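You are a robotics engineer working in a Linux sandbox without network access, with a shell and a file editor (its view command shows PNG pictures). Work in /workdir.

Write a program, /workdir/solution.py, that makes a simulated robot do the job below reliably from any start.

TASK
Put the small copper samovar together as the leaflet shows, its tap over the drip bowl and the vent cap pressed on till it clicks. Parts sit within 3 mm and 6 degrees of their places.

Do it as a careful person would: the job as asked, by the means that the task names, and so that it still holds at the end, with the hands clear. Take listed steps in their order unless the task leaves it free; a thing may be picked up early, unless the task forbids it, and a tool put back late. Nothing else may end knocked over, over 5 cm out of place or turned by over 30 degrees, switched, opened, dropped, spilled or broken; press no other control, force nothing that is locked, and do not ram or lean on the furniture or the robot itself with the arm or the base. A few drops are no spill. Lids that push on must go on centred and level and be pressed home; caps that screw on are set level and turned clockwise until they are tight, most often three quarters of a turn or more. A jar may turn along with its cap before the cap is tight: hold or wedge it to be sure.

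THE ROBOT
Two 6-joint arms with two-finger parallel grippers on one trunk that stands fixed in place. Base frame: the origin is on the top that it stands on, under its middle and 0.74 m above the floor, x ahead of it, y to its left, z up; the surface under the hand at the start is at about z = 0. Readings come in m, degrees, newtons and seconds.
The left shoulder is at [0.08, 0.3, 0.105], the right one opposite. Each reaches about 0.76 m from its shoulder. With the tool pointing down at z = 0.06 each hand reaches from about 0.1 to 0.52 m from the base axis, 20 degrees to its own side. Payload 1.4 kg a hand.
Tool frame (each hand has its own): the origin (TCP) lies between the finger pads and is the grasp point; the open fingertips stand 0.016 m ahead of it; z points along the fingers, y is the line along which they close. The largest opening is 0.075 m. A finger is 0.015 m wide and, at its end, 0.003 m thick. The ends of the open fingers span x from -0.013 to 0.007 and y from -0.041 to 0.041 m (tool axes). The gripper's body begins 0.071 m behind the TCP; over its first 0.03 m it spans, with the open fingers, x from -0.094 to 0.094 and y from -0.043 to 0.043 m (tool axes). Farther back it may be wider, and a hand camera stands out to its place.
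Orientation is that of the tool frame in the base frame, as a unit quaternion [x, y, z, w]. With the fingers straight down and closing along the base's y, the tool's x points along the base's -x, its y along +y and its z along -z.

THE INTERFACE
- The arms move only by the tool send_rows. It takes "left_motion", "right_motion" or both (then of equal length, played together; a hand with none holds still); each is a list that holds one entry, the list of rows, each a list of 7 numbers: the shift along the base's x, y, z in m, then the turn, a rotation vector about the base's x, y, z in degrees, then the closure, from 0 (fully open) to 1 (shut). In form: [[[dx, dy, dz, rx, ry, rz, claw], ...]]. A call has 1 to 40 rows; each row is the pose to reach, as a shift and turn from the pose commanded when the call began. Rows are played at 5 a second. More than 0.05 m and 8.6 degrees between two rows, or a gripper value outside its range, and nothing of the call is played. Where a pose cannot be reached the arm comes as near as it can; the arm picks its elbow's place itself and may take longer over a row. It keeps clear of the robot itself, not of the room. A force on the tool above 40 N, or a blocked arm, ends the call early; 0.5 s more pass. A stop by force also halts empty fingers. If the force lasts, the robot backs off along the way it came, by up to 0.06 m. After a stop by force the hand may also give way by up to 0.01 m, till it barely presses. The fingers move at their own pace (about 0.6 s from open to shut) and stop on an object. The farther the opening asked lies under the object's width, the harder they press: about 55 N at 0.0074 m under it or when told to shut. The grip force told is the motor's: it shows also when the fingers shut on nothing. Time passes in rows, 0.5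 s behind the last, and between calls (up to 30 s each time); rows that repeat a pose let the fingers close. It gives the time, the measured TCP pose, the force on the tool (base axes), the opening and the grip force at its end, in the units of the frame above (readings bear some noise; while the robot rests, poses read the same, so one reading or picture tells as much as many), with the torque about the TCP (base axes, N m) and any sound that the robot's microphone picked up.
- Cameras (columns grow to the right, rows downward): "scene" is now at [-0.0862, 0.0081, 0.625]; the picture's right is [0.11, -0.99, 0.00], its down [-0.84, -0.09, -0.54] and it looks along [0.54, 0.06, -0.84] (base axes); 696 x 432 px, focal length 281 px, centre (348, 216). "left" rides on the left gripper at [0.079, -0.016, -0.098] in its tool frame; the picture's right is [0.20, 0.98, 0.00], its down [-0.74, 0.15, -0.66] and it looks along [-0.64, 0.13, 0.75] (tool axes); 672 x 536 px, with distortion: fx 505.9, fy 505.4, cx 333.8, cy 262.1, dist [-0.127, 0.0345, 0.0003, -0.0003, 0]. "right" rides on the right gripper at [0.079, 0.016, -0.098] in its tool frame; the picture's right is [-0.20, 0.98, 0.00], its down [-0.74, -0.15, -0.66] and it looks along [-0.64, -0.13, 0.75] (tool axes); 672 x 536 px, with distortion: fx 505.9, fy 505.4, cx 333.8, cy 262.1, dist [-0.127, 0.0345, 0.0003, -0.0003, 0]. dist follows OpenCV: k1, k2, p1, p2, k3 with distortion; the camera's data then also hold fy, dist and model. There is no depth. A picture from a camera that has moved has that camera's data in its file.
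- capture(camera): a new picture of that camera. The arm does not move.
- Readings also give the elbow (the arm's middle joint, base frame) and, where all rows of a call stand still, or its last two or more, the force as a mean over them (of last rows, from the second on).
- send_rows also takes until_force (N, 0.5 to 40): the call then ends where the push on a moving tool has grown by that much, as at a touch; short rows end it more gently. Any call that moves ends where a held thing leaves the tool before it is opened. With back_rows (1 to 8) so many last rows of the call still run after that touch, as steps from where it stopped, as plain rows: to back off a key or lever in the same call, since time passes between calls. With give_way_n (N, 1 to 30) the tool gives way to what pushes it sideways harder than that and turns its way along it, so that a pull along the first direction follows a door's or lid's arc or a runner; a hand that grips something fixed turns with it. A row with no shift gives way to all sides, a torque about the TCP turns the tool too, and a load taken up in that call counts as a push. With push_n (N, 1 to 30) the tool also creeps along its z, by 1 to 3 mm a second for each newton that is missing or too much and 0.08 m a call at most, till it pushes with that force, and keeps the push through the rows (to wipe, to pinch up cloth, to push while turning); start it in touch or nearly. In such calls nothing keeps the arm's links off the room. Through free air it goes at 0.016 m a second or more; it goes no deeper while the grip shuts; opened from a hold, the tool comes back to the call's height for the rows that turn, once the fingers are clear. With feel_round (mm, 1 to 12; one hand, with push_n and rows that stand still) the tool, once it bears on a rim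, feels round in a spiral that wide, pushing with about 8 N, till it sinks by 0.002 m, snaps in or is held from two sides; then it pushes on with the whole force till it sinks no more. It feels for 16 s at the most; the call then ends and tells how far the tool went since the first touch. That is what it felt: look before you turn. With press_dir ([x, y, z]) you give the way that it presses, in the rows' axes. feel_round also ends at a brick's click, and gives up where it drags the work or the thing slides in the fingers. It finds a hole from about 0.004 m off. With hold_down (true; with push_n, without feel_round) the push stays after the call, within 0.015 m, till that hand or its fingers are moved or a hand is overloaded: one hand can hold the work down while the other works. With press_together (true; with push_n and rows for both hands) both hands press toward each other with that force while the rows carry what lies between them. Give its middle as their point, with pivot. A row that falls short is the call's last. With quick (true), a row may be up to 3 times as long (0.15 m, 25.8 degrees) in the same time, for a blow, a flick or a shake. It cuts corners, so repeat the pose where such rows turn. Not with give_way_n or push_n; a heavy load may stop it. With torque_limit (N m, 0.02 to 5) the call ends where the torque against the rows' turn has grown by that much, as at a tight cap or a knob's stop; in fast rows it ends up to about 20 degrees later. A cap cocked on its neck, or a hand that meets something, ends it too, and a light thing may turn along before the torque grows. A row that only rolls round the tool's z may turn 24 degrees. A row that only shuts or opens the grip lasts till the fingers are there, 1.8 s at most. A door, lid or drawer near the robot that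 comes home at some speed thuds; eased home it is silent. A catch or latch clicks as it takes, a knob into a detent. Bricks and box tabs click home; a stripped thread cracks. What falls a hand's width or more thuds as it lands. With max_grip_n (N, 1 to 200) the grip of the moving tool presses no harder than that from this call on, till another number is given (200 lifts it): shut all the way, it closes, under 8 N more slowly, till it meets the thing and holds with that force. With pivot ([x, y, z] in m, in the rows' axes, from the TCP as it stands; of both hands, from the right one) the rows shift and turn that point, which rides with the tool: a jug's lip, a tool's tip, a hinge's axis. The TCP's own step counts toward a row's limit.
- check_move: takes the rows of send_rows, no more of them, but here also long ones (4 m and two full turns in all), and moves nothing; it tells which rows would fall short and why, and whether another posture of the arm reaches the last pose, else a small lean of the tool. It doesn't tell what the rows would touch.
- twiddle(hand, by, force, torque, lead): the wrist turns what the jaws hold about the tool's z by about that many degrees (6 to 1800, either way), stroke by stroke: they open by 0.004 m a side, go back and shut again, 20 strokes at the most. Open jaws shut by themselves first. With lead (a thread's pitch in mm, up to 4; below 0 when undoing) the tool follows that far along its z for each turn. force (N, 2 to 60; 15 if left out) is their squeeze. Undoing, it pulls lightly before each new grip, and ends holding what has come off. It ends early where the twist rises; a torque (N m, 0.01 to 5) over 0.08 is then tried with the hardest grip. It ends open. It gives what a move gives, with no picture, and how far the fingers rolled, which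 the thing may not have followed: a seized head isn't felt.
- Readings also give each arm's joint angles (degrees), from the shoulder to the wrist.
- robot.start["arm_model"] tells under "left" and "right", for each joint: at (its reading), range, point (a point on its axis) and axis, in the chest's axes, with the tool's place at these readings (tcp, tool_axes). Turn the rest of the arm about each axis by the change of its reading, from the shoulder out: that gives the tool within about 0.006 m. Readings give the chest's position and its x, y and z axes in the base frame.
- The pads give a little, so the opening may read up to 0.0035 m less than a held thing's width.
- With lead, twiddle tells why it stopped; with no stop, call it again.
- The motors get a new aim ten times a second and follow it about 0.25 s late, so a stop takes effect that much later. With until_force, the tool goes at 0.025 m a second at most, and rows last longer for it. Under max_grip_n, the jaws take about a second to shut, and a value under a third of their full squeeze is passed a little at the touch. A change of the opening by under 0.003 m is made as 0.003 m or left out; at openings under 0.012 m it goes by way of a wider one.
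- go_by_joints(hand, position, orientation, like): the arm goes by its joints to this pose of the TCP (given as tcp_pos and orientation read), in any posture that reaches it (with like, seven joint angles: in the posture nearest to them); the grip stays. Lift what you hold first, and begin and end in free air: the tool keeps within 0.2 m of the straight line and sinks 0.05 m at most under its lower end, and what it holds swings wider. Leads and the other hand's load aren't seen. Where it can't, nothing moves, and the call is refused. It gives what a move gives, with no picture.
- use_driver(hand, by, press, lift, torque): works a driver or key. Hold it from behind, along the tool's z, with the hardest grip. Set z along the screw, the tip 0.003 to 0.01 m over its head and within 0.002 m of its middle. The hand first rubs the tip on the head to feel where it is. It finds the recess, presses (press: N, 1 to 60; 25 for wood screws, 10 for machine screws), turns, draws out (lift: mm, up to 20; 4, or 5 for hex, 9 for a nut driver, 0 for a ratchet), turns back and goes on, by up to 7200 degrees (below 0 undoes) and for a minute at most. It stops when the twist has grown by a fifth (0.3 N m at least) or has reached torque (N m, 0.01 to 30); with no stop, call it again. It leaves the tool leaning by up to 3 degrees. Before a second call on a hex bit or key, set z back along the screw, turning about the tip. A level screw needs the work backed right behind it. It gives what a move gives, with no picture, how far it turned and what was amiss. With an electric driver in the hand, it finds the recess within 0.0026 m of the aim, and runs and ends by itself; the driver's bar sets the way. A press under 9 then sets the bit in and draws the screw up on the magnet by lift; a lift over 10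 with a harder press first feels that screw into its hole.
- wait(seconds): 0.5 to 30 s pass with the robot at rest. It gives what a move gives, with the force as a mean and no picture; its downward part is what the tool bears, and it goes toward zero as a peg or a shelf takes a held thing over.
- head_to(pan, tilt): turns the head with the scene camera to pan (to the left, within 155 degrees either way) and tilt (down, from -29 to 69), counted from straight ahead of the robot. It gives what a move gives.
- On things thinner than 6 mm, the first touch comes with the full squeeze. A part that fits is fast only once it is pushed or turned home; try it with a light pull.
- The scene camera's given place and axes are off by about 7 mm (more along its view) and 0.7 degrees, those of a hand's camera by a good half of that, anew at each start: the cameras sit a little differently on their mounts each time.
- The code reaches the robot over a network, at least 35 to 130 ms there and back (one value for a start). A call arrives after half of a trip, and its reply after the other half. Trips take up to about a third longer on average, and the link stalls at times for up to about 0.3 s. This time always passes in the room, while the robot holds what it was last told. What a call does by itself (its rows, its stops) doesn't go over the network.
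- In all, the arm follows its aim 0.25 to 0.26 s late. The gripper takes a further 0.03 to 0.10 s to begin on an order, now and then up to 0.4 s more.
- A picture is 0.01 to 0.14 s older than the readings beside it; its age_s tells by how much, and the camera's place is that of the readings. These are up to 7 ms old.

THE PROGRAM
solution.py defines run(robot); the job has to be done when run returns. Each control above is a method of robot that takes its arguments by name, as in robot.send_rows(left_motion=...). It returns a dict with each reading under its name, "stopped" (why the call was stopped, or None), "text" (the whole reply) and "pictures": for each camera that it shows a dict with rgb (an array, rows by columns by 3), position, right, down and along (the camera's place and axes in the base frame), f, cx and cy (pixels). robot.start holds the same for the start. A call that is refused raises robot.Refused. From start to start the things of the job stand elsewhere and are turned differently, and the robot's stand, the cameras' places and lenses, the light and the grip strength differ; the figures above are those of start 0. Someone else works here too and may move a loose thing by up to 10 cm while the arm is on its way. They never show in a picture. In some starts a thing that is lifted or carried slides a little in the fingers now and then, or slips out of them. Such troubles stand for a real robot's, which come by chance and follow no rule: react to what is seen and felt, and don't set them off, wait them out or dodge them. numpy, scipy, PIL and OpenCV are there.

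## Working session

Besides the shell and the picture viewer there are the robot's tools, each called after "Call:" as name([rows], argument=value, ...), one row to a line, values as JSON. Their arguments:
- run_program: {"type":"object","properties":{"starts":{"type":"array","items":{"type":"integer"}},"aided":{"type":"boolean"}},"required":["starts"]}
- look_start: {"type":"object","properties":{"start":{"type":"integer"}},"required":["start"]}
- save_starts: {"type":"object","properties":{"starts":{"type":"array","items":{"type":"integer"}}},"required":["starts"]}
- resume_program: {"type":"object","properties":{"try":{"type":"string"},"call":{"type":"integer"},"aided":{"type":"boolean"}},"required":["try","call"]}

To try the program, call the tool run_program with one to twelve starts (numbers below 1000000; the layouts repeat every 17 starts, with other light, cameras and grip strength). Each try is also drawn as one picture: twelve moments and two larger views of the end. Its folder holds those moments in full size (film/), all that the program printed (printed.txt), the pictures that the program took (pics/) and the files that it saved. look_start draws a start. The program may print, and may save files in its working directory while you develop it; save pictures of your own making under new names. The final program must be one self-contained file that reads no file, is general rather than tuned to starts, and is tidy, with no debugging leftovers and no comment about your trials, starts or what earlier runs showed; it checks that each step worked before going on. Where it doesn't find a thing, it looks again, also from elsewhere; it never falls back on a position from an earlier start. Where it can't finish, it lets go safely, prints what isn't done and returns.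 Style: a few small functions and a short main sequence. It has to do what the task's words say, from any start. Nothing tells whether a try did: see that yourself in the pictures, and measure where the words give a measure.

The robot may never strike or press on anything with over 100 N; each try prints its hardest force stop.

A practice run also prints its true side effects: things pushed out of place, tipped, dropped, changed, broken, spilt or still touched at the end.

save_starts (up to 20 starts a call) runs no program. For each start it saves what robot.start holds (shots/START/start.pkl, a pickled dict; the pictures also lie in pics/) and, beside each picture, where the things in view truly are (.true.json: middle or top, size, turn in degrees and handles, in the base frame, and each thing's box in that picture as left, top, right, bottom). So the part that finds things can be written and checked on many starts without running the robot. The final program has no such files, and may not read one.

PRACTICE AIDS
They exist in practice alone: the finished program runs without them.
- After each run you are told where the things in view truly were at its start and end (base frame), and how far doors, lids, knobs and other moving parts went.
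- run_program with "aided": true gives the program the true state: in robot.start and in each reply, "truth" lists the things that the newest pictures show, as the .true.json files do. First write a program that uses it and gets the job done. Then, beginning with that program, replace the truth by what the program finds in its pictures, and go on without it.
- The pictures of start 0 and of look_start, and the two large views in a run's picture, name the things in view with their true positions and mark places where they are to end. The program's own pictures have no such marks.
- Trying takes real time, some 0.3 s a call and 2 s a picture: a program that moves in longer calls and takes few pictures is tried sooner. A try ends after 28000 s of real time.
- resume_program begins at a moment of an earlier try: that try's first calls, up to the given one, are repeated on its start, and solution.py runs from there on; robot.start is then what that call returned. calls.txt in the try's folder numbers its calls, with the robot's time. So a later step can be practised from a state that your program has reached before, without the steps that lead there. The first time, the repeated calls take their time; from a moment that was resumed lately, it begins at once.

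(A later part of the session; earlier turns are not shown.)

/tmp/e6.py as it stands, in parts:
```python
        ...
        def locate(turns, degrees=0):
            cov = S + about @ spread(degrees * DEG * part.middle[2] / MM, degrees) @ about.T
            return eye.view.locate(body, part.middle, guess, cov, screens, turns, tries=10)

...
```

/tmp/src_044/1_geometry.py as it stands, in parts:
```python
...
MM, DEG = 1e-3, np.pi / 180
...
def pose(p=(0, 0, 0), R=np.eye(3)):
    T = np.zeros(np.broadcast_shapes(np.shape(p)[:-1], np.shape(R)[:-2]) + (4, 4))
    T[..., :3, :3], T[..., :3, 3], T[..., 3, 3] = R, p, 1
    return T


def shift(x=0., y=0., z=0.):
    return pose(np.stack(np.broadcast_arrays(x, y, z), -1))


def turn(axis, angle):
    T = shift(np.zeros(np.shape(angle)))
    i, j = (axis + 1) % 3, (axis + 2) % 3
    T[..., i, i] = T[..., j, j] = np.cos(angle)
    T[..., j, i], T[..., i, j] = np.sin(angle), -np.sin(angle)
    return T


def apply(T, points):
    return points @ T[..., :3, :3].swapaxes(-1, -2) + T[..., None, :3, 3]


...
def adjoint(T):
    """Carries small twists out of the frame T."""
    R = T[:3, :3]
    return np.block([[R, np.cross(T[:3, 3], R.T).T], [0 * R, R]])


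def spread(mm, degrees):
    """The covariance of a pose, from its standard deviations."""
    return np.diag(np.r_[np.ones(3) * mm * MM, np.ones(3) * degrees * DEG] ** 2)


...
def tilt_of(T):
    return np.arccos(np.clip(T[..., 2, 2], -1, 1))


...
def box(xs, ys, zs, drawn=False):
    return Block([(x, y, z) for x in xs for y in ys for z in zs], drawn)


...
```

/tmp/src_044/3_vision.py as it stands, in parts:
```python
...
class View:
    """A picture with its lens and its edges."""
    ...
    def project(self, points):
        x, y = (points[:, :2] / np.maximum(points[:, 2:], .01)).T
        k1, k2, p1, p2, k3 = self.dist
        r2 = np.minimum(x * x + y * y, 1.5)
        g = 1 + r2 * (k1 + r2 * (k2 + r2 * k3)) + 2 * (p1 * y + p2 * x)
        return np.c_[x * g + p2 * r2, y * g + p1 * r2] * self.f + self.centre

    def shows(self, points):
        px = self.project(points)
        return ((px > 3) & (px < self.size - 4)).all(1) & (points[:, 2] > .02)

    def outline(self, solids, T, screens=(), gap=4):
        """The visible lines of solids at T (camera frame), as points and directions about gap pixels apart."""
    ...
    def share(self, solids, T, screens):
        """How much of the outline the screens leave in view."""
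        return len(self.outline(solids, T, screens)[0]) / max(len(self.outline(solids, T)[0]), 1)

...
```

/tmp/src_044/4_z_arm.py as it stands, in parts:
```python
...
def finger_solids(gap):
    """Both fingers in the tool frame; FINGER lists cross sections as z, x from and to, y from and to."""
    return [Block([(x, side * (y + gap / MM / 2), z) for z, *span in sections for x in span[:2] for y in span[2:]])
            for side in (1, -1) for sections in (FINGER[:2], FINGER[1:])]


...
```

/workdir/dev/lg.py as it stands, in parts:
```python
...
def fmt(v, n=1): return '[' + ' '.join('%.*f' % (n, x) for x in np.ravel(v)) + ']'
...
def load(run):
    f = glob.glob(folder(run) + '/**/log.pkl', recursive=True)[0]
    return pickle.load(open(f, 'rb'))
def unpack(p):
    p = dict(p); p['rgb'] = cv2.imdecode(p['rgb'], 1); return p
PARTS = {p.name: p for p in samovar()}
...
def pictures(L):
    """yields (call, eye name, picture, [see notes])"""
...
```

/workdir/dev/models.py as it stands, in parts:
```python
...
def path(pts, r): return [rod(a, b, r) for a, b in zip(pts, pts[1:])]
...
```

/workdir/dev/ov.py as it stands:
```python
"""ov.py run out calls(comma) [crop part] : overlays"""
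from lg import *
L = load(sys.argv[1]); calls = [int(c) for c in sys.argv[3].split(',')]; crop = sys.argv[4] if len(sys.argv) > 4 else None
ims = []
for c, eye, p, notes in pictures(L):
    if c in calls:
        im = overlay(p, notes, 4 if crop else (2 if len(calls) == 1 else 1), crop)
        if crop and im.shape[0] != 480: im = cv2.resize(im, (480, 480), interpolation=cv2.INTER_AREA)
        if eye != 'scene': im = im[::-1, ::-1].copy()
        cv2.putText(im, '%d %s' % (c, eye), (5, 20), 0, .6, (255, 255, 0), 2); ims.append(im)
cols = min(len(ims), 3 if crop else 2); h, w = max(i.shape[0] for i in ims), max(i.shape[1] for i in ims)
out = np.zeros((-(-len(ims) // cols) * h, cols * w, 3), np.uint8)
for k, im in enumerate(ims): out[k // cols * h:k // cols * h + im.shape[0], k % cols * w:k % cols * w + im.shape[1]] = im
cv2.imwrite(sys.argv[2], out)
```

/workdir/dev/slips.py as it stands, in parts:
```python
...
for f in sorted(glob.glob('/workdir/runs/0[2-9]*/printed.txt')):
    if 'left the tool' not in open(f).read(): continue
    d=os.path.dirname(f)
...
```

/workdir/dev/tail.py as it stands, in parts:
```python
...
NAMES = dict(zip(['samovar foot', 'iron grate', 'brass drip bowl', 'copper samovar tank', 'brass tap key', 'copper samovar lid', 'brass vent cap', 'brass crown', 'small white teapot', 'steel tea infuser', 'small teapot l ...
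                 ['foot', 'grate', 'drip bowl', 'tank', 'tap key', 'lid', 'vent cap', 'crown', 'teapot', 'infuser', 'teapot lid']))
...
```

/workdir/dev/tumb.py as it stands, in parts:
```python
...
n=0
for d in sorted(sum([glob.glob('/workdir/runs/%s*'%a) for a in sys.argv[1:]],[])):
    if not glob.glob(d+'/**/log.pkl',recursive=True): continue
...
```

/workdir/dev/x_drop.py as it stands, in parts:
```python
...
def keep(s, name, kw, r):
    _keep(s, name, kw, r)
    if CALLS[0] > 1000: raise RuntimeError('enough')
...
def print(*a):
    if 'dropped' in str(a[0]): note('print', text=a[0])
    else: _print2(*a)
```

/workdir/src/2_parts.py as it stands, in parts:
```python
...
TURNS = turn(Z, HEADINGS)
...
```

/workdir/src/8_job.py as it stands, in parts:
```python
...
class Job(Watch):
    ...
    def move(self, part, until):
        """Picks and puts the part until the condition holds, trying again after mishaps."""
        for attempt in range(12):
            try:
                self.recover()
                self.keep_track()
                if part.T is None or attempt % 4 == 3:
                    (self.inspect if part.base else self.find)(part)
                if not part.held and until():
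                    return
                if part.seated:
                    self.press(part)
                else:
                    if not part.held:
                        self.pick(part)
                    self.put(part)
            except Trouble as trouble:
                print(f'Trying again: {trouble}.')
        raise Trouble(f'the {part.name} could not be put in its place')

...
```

```bash
cd /workdir/dev; cat > drops.py <<'EOF'
from lg import *
for d in sorted(sum([glob.glob('/workdir/runs/%s*'%a) for a in sys.argv[1:]],[])):
    L=load(d); print(d[-13:],L[-1][1])
    idx=[i for i,e in enumerate(L) if e[0]=='note' and e[2]=='drop' or e[0]=='call' and 'left the tool' in str(e[4].get('stopped'))]
    for i,j in zip(idx,idx[1:]+[len(L)]):
        name=[x for x in L[:i] if x[0]=='note' and x[2]=='>pick'][-1][3]['part']
        ok=[x for x in L[i:j] if x[0]=='note' and x[2]=='see' and x[3]['part']==name and x[3]['ok'] and x[3]['eye']!='scene']
        tr=[t for x in L[i+6:j] if x[0]=='call' for t in x[4].get('truth') or [] if NAMES.get(t['name'])==name]
        take=[x[1] for x in L[i:j] if x[0]=='note' and x[2]=='>take']
        msgs=[x[3]['text'].replace('Trying again: ','').replace(name,'')[:22] for x in L[i:j] if x[0]=='note' and x[2]=='print' and 'dropped' not in x[3]['text'] and (not take or x[1]<=take[0])]
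        at=L[i][3]['at'][:3,3] if L[i][0]=='note' else np.zeros(3)
        print('  ',L[i][1],name,'REAL' if L[i][0]=='call' else fmt(at*1e3,0),'->',tr and (fmt(np.array(tr[0]['centre'])*1e3,0),tr[0]['tilt']),'seen',ok and (ok[0][1]-L[i][1],round(tilt_of(ok[0][3]['where'])/DEG)),'took',take and take[0]-L[i][1],{m:msgs.count(m) for m in msgs} or '')
EOF
OMP_NUM_THREADS=1 python3 drops.py 046
```

```text
046_start2020 522
   61 grate [144 9 58] -> ('[147 6 12]', 0) seen (5, 0) took 14 
   78 grate [167 6 66] -> ('[169 10 12]', 0) seen (5, 0) took 13 
   123 drip bowl [266 361 56] -> ('[269 360 19]', 0) seen (5, 0) took 12 
   138 drip bowl [285 333 59] -> ('[289 334 19]', 0) seen (5, 0) took 12 
   178 vent cap [372 200 56] -> ('[377 200 15]', 0) seen (5, 0) took 12 
   192 vent cap [376 199 55] -> ('[381 198 15]', 0) seen (5, 0) took 12 
   206 vent cap [379 198 58] -> ('[385 197 15]', 0) seen (5, 0) took 14 
   222 vent cap [384 196 56] -> ('[389 195 15]', 0) seen (5, 0) took 12 
   259 tank [421 392 57] -> ('[431 416 70]', 0) seen (5, 0) took 12 
   334 tap key [211 17 69] -> ('[167 9 8]', 103) seen (22, 95) took [] {'no grip reaches the .': 9, 'the  is nowhere to be ': 2, 'Stopped: the  could no': 1, 'Not in place: , lid, v': 1, 'calls 522 cpu 807 cloc': 1}
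046_start2022 1001
   65 grate REAL -> ('[169 58 12]', 0) seen (3, 0) took 10 {'stopped in row 5 (left': 1}
   78 grate [187 48 67] -> ('[188 53 12]', 0) seen (5, 0) took 12 
   93 grate [259 53 83] -> ('[262 55 18]', 0) seen (5, 0) took 14 
   136 drip bowl [232 472 58] -> ('[255 472 13]', 0) seen (5, 1) took 12 
   150 drip bowl [256 473 59] -> ('[257 474 13]', 0) seen (5, 0) took 13 
   191 tap key [502 103 60] -> ('[503 105 28]', 0) seen (5, 0) took 14 
   207 tap key [506 110 65] -> ('[508 112 28]', 0) seen (5, 1) took 14 
   223 tap key [507 108 61] -> ('[508 110 28]', 0) seen (5, 0) took 16 
   266 tank [448 299 55] -> ('[410 299 70]', 0) seen (7, 0) took 15 
046_start2024 574
   63 grate [271 154 58] -> ('[266 156 18]', 0) seen (5, 0) took 12 
   78 grate [322 103 96] -> ('[318 105 18]', 0) seen (5, 1) took 12 
   120 drip bowl [259 240 57] -> ('[254 242 19]', 0) seen (5, 0) took 12 
   135 drip bowl [295 163 69] -> ('[290 166 19]', 0) seen (5, 0) took 13 
   173 tank [411 194 58] -> ('[427 194 70]', 0) seen (5, 0) took 12 
   247 tap key [149 138 57] -> ('[141 138 22]', 0) seen (5, 0) took 14 
   263 tap key [147 140 58] -> ('[159 171 8]', 103) seen (208, 93) took [] {'the  is nowhere to be ': 2, 'no grip reaches the .': 8, 'Stopped: the  could no': 1, 'Not in place: , lid, v': 1, 'calls 574 cpu 595 cloc': 1}
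046_start2026 1001
   102 grate [438 -72 78] -> ('[435 -81 18]', 0) seen (5, 0) took 13 
   117 grate [442 -72 56] -> ('[437 -80 18]', 0) seen (5, 0) took 12 
   160 drip bowl [156 -73 59] -> ('[147 -58 13]', 0) seen (5, 0) took 14 
   176 drip bowl [149 -53 59] -> ('[147 -59 13]', 0) seen (5, 0) took 12 
   216 tank [461 93 49] -> ('[419 68 70]', 0) seen (5, 0) took 13 {'the right arm fell sho': 1}
   265 tap key [151 -368 57] -> ('[116 -389 8]', 102) seen [] took [] {'the  is nowhere to be ': 9, 'calls 1001 cpu 492 clo': 1}
046_start2028 1001
   78 grate [170 -188 58] -> ('[180 -191 12]', 0) seen (5, 0) took 13 
   94 grate [228 -160 77] -> ('[234 -157 26]', 0) seen (5, 0) took 12 
   138 drip bowl [295 240 71] -> ('[307 246 19]', 0) seen (5, 0) took 14 
   154 drip bowl [297 246 59] -> ('[307 247 19]', 0) seen (5, 0) took 12 
   192 tank [453 207 57] -> ('[433 212 70]', 0) seen (7, 0) took 15 
   242 tap key [430 -386 56] -> ('[439 -384 22]', 0) seen (5, 0) took 12 
   256 tap key [431 -387 55] -> ('[441 -386 22]', 0) seen (5, 1) took 12 
   271 tap key [442 -325 73] -> ('[458 -369 8]', 102) seen (374, 91) took [] {'the  is nowhere to be ': 5, 'no grip reaches the .': 6, 'calls 1001 cpu 775 clo': 1}
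046_start2031 79
   65 grate [197 -32 80] -> ('[203 -33 21]', 30) seen (7, 143) took [] {'no grip reaches the .': 11, 'Stopped: the  could no': 1, 'Not in place: , drip b': 1, 'calls 79 cpu 123 clock': 1}
```

```bash
cd /workdir/dev; export OMP_NUM_THREADS=1; python3 lg.py 046_start2031 see 64 79 | grep "see.*grate" | cut -c1-150; python3 lg.py 046_start2020 see 334 360 | grep "see.*tap key" | cut -c1-150; python3 ov.py 046_start2031 /tmp/a.png 70,72,75 grate;  python3 ov.py 046_start2020 /tmp/b.png 339,341,356 "tap key"; python3 -c "
import cv2,numpy as np
a,b=cv2.imread('/tmp/a.png'),cv2.imread('/tmp/b.png'); w=max(a.shape[1],b.shape[1])
cv2.imwrite('/tmp/m.png',np.vstack([np.pad(x,((0,0),(0,w-x.shape[1]),(0,0))) for x in (a,b)]))"
```

```text
64  see l grate HELD ok 0.75/0.75 inn [-0.3 -0.7 -0.5] [0 0 -0]  e-t [-6.7 -0.5 0.1] tilt 0/0
70  see l grate  FAIL 0.28/0.56 inn [5.8 -7.7 1.5] [1 -16 -0] MAKEOUT e-t [-6.3 1.0 -10.0] tilt 0/30
72  see l grate  ok 0.30/0.53 inn [5.4 5.0 -5.1] [14 -8 -0] MAKEOUT e-t [-1.9 -4.5 -7.5] tilt 143/30
72  see l grate  ok 0.54/0.54 inn [-0.1 -0.2 -0.4] [0 0 0]  e-t [-2.0 -4.7 -7.1] tilt 143/30
73  see l grate  ok 0.55/0.55 inn [-0.0 0.1 -0.6] [0 -0 -0]  e-t [-2.4 -5.1 -6.7] tilt 143/30
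75  see l grate  ok 0.36/0.52 inn [0.8 -1.8 -0.5] [-1 -1 -0] MOVED e-t [-3.1 -6.7 -6.5] tilt 142/30
77  see l grate  ok 0.46/0.54 inn [1.8 3.9 2.5] [1 -5 -0] MOVED e-t [-2.3 -3.4 -8.9] tilt 137/30
339  see r tap key  FAIL 0.27/0.42/0.41 inn [1.0 12.2 -2.9] [0 -16 2] MAKEOUT e-t [43.9 9.2 13.7] tilt 0/103 yaw 0/-64
341  see r tap key  FAIL 0.52/0.45/0.47 inn [45.1 -8.7 2.1] [-1 1 74] MAKEOUT e-t [43.9 9.2 13.7] tilt 0/103 yaw 0/-64
346  see l tap key  FAIL 0.37/0.46/0.32 inn [1.3 -2.2 -3.6] [-11 -8 -3] MAKEOUT e-t [43.9 9.2 13.7] tilt 0/103 yaw 0/-64
348  see l tap key  FAIL 0.27/0.41/0.55 inn [-1.2 8.6 0.1] [0 -19 -0] MAKEOUT e-t [43.9 9.2 13.7] tilt 0/103 yaw 0/-64
354  see l tap key  FAIL 0.27/0.43/0.41 inn [8.3 19.6 -5.3] [1 0 76] MAKEOUT e-t [-14.5 3.5 13.7] tilt 0/103 yaw -0/-64
356  see l tap key  ok 0.25/0.46/0.26 inn [-3.1 -2.8 0.2] [0 0 29] MAKEOUT e-t [-2.8 -0.2 -3.3] tilt 95/103 yaw 121/-64
356  see l tap key  ok 0.53/0.54 inn [-4.1 2.2 -0.7] [3 6 1]  e-t [-3.3 -1.1 -1.8] tilt 101/103 yaw 119/-64
358  see l tap key  FAIL 0.23/0.42/0.31 inn [-8.5 3.4 0.2] [-2 1 59] MAKEOUT e-t [-3.2 -1.1 -2.0] tilt 0/103 yaw 0/-64
```

View /tmp/m.png

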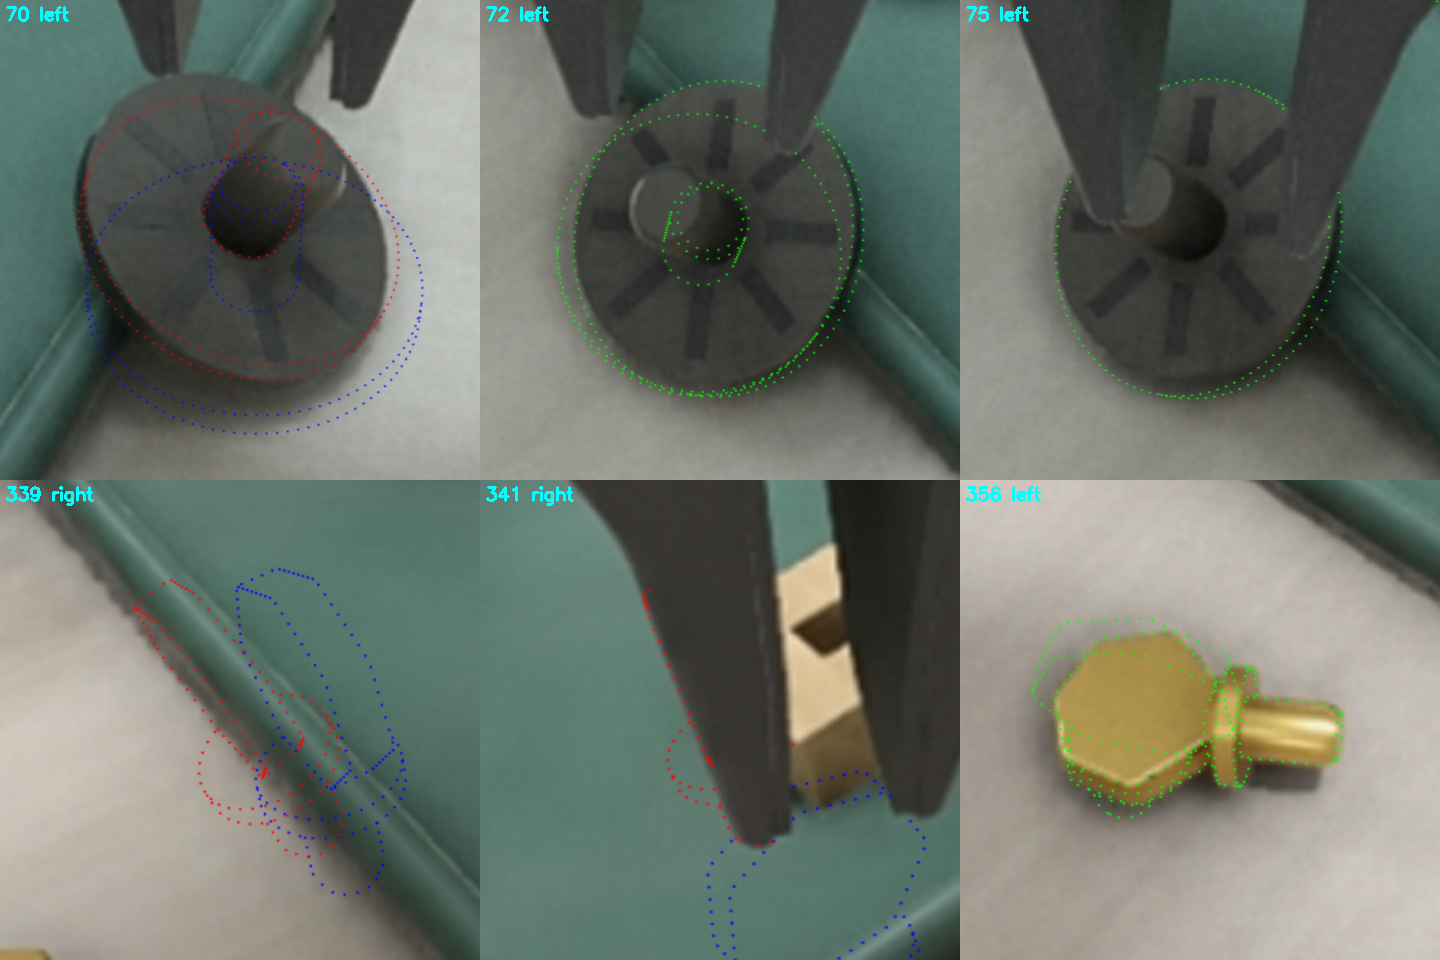

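```bash
cd /workdir/dev; export OMP_NUM_THREADS=1; cat > /tmp/t3.py <<'EOF'
import sys; sys.path.insert(0,'/workdir/dev')
from lg import *
part=PARTS['tap key']; about=adjoint(pose(part.middle))
turns=np.vstack([TURNS@shift(z=.0078)@turn(Y,103*DEG)@turn(Z,r*DEG)@pose(-part.middle) for r in (0,-25,25)])
ims=[]; keep=[]
for run,c0 in (('046_start2020',335),('046_start2024',264),('046_start2026',266),('046_start2028',272),('046_start2022',280)):
    L=load(run); n=0
    for c,eye,p,notes in pictures(L):
        if c<c0 or eye=='scene' or not notes: continue
        tr=[t for e in L if e[0]=='call' and e[1]==c for t in e[4].get('truth') or [] if t['name']=='brass tap key' and t['tilt']>60]
        if not tr: continue
        x=notes[0]; V=View(unpack(p)); at=np.array(tr[0]['centre']); guess=inv(x['camera'])@shift(at[0],at[1],at[2]-.008)
        m=apply(guess,np.array([0,0,.008]))
        if not V.shows(m)[0] or m[0,2]>.3: continue
        screens=[(finger_solids(x['opening']) + [box((-95, 28), (-90, 90), (-72, -90))],dict(x['screens'])['hand'])]
        f=V.locate(part.solids,part.middle,guess,spread(np.r_[7,7,4],7),screens,turns,tries=14)
        if V.share(part.solids,f.T,screens)<.9: continue
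        W=x['camera']@f.T; print(run[-4:],c,'%.2f'%f.score,'tilt %.0f'%(tilt_of(W)/DEG),'roll %.0f'%(np.arcsin(W[2,1])/DEG),'z %.1f'%(apply(W,part.middle)[0,2]*1e3),tr[0]['tilt'],tr[0]['size'] if 'size' in tr[0] else '')
        keep.append((run,c,f.T))
        im=cv2.resize(unpack(p)['rgb'][...,::-1].copy(),None,fx=2.5,fy=2.5,interpolation=cv2.INTER_CUBIC); px=V.project(apply(f.T,V.outline(part.solids,f.T)[0]))*2.5+.75
        for u,v in px: cv2.circle(im,(int(u),int(v)),1,(0,0,255),-1)
        k=px.mean(0).astype(int); im=cv2.copyMakeBorder(im,170,170,170,170,0); ims.append(im[k[1]:k[1]+340,k[0]:k[0]+340][::-1,::-1])
        n+=1
        if n>=3: break
ims+= [ims[0]*0]*(-len(ims)%4)
cv2.imwrite('/tmp/m.png',np.vstack([np.hstack(ims[i:i+4]) for i in range(0,min(len(ims),12),4)]))
EOF
timeout 550 python3 /tmp/t3.py
```

```text
2020 339 0.64 tilt 102 roll 1 z 7.3 103 [0.029, 0.018, 0.044]
2020 341 0.66 tilt 105 roll 0 z 7.9 103 [0.029, 0.018, 0.044]
2020 346 0.73 tilt 102 roll -17 z 6.7 103 [0.029, 0.018, 0.044]
2024 268 0.55 tilt 102 roll 3 z 6.6 103 [0.029, 0.018, 0.044]
2024 271 0.53 tilt 102 roll 5 z 7.4 103 [0.029, 0.018, 0.044]
2024 276 0.51 tilt 102 roll 8 z 10.5 103 [0.029, 0.018, 0.044]
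2026 303 0.65 tilt 102 roll 4 z 8.0 102 [0.029, 0.018, 0.044]
2026 566 0.63 tilt 102 roll 4 z 8.4 102 [0.029, 0.018, 0.044]
2026 997 0.65 tilt 102 roll 5 z 7.6 102 [0.029, 0.018, 0.044]
2028 276 0.54 tilt 102 roll 3 z 7.3 102 [0.029, 0.018, 0.044]
2028 278 0.62 tilt 103 roll 3 z 7.8 102 [0.029, 0.018, 0.044]
2028 292 0.52 tilt 102 roll 4 z 8.1 102 [0.029, 0.018, 0.044]
2022 307 0.25 tilt 107 roll 23 z 9.1 70 [0.029, 0.018, 0.044]
2022 309 0.32 tilt 108 roll -27 z 10.7 70 [0.029, 0.018, 0.044]
2022 311 0.33 tilt 93 roll 25 z 13.6 70 [0.029, 0.018, 0.044]
```

View /tmp/m.png

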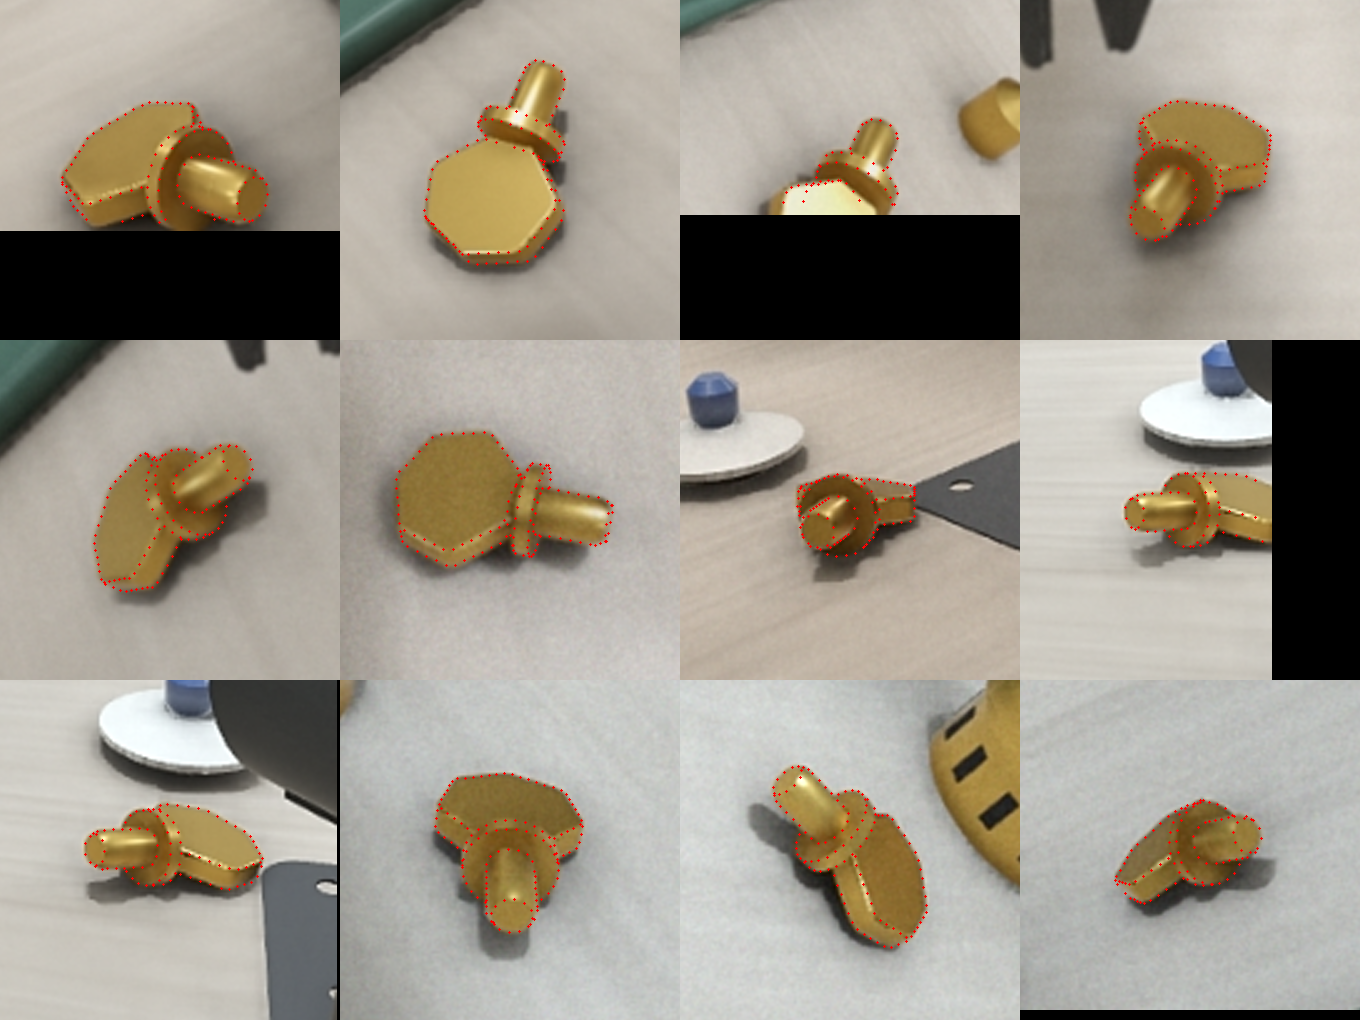

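```bash
cd /workdir && ls src && wc -l src/*.py && cat build.sh && ls runs | tail -5 && diff -r /tmp/src_044 src | head -200
```

```text
1_geometry.py
2_parts.py
3_vision.py
4_survey.py
4_z_arm.py
5_belief.py
6_plan.py
7_eyes.py
8_job.py
9_main.py
  205 src/1_geometry.py
  167 src/2_parts.py
  149 src/3_vision.py
   74 src/4_survey.py
  191 src/4_z_arm.py
  159 src/5_belief.py
  226 src/6_plan.py
  235 src/7_eyes.py
  266 src/8_job.py
   15 src/9_main.py
 1687 total
#!/bin/bash
# build.sh [dev files...]: src/*.py + given dev files -> solution.py
cd /workdir; cat src/[0-9]*.py > solution.py; for f in "$@"; do cat dev/$f.py >> solution.py; done; python3 -m py_compile solution.py
046_start2022
046_start2024
046_start2026
046_start2028
046_start2031
diff -r /tmp/src_044/2_parts.py src/2_parts.py
37,40c37,38
<         self.sure = self.missed = self.flat = self.fast = False
<         self.leans = np.r_[[shift()], pose(self.middle) @ TURNS[::4] @ turn(Y, 13 * DEG) @ inv(TURNS[::4])
<                            @ pose(-self.middle)]
<         self.sides = TURNS[:24 * (lying > 0)] @ shift(z=self.lying) @ turn(Y, np.pi / 2) @ pose(-self.middle)
---
>         self.sure = self.missed = self.flat = self.fast = self.fell = False
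>         self.leans = np.r_[[shift()], self.tipped(13, 4)]
41a40,45
>         self.sides = TURNS[:24 * (lying > 0)] @ shift(z=self.lying) @ turn(Y, np.pi / 2) @ pose(-self.middle)
>         self.tumbles = np.vstack([*map(self.tipped, (30, 50, 70, 90, 115, 140, 180), (3, 2, 2, 1, 2, 2, 24))])
> 
>     def tipped(self, degrees, step):
>         """Tilts about its middle toward each step-th of the HEADINGS."""
>         return pose(self.middle) @ TURNS[::step] @ turn(Y, degrees * DEG) @ inv(TURNS[::step]) @ pose(-self.middle)
diff -r /tmp/src_044/7_eyes.py src/7_eyes.py
31c31,35
<         """Finds how a part lies of which only the place is roughly known."""
---
>         """Finds how a part lies of which only the place is roughly known. Unless that is plain, its tint must show."""
>         def locate(turns, degrees=0):
>             cov = S + about @ spread(degrees * DEG * part.middle[2] / MM, degrees) @ about.T
>             return eye.view.locate(body, part.middle, guess, cov, screens, turns, tries=10)
> 
33,39c37,45
<         if part.folds > 1:
<             fit, lying = (eye.view.locate(part.solids, part.middle, guess, S, screens, turns, tries=8)
<                           for turns in (part.rests, part.sides))
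<             fit, other, margin = lying if lying.merit > fit.merit + 2 else fit, shift(), np.inf
<         else:
<             fit = eye.view.locate(part.solids[:1], part.middle, guess, S, screens, tries=6)
<             other, margin = eye.view.facing(part.solids, fit.T, screens) if fit.score > .45 else (None, 0)
---
>         body, about = part.solids[:1] if part.folds == 1 else part.solids, adjoint(pose(part.middle))
>         fit = locate(part.rests)
>         plain, other, margin = fit.score > .58, shift(), np.inf
>         if part.lying and (lying := locate(part.sides)).merit > fit.merit + 2:
>             fit = lying
>         if part.fell and (tumbled := locate(part.tumbles, 7)).merit > max(fit.merit + 4, 15):
>             fit = tumbled
>         if part.folds == 1 and fit.score > .45:
>             other, margin = eye.view.facing(part.solids, fit.T, screens)
42c48
<                      and (fit.score > .58 or Survey(eye, self.planner.tray).tinted(part, fit.T) > .25))
---
>                      and (plain or Survey(eye, self.planner.tray).tinted(part, fit.T) > .25))
67c73
<             elif tilt_of(part.T) > 60 * DEG:
---
>             elif part.lying and abs(part.T[2, 2]) < .5:
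118,119c124,126
<                     self.go(arm, q)
<                     yield arm
---
>                     with suppress(Trouble):
>                         self.go(arm, q)
>                         yield arm
178c185
<         if part.known and part.lying:
---
>         if part.sure and part.lying:
191a199,204
> 
>     def fallen(self, part):
>         """A part that has left the fingers is first looked for under them."""
>         at = part.bounds()[0]
>         self.belief.forget(part, shift(*at[:2], self.planner.floor(at)), part.stray(15, 3, 4, 2))
>         part.sure, part.missed, part.fell = False, True, True
diff -r /tmp/src_044/8_job.py src/8_job.py
195c195
<                 self.lose(arm.load)
---
>                 self.fallen(arm.load)
```

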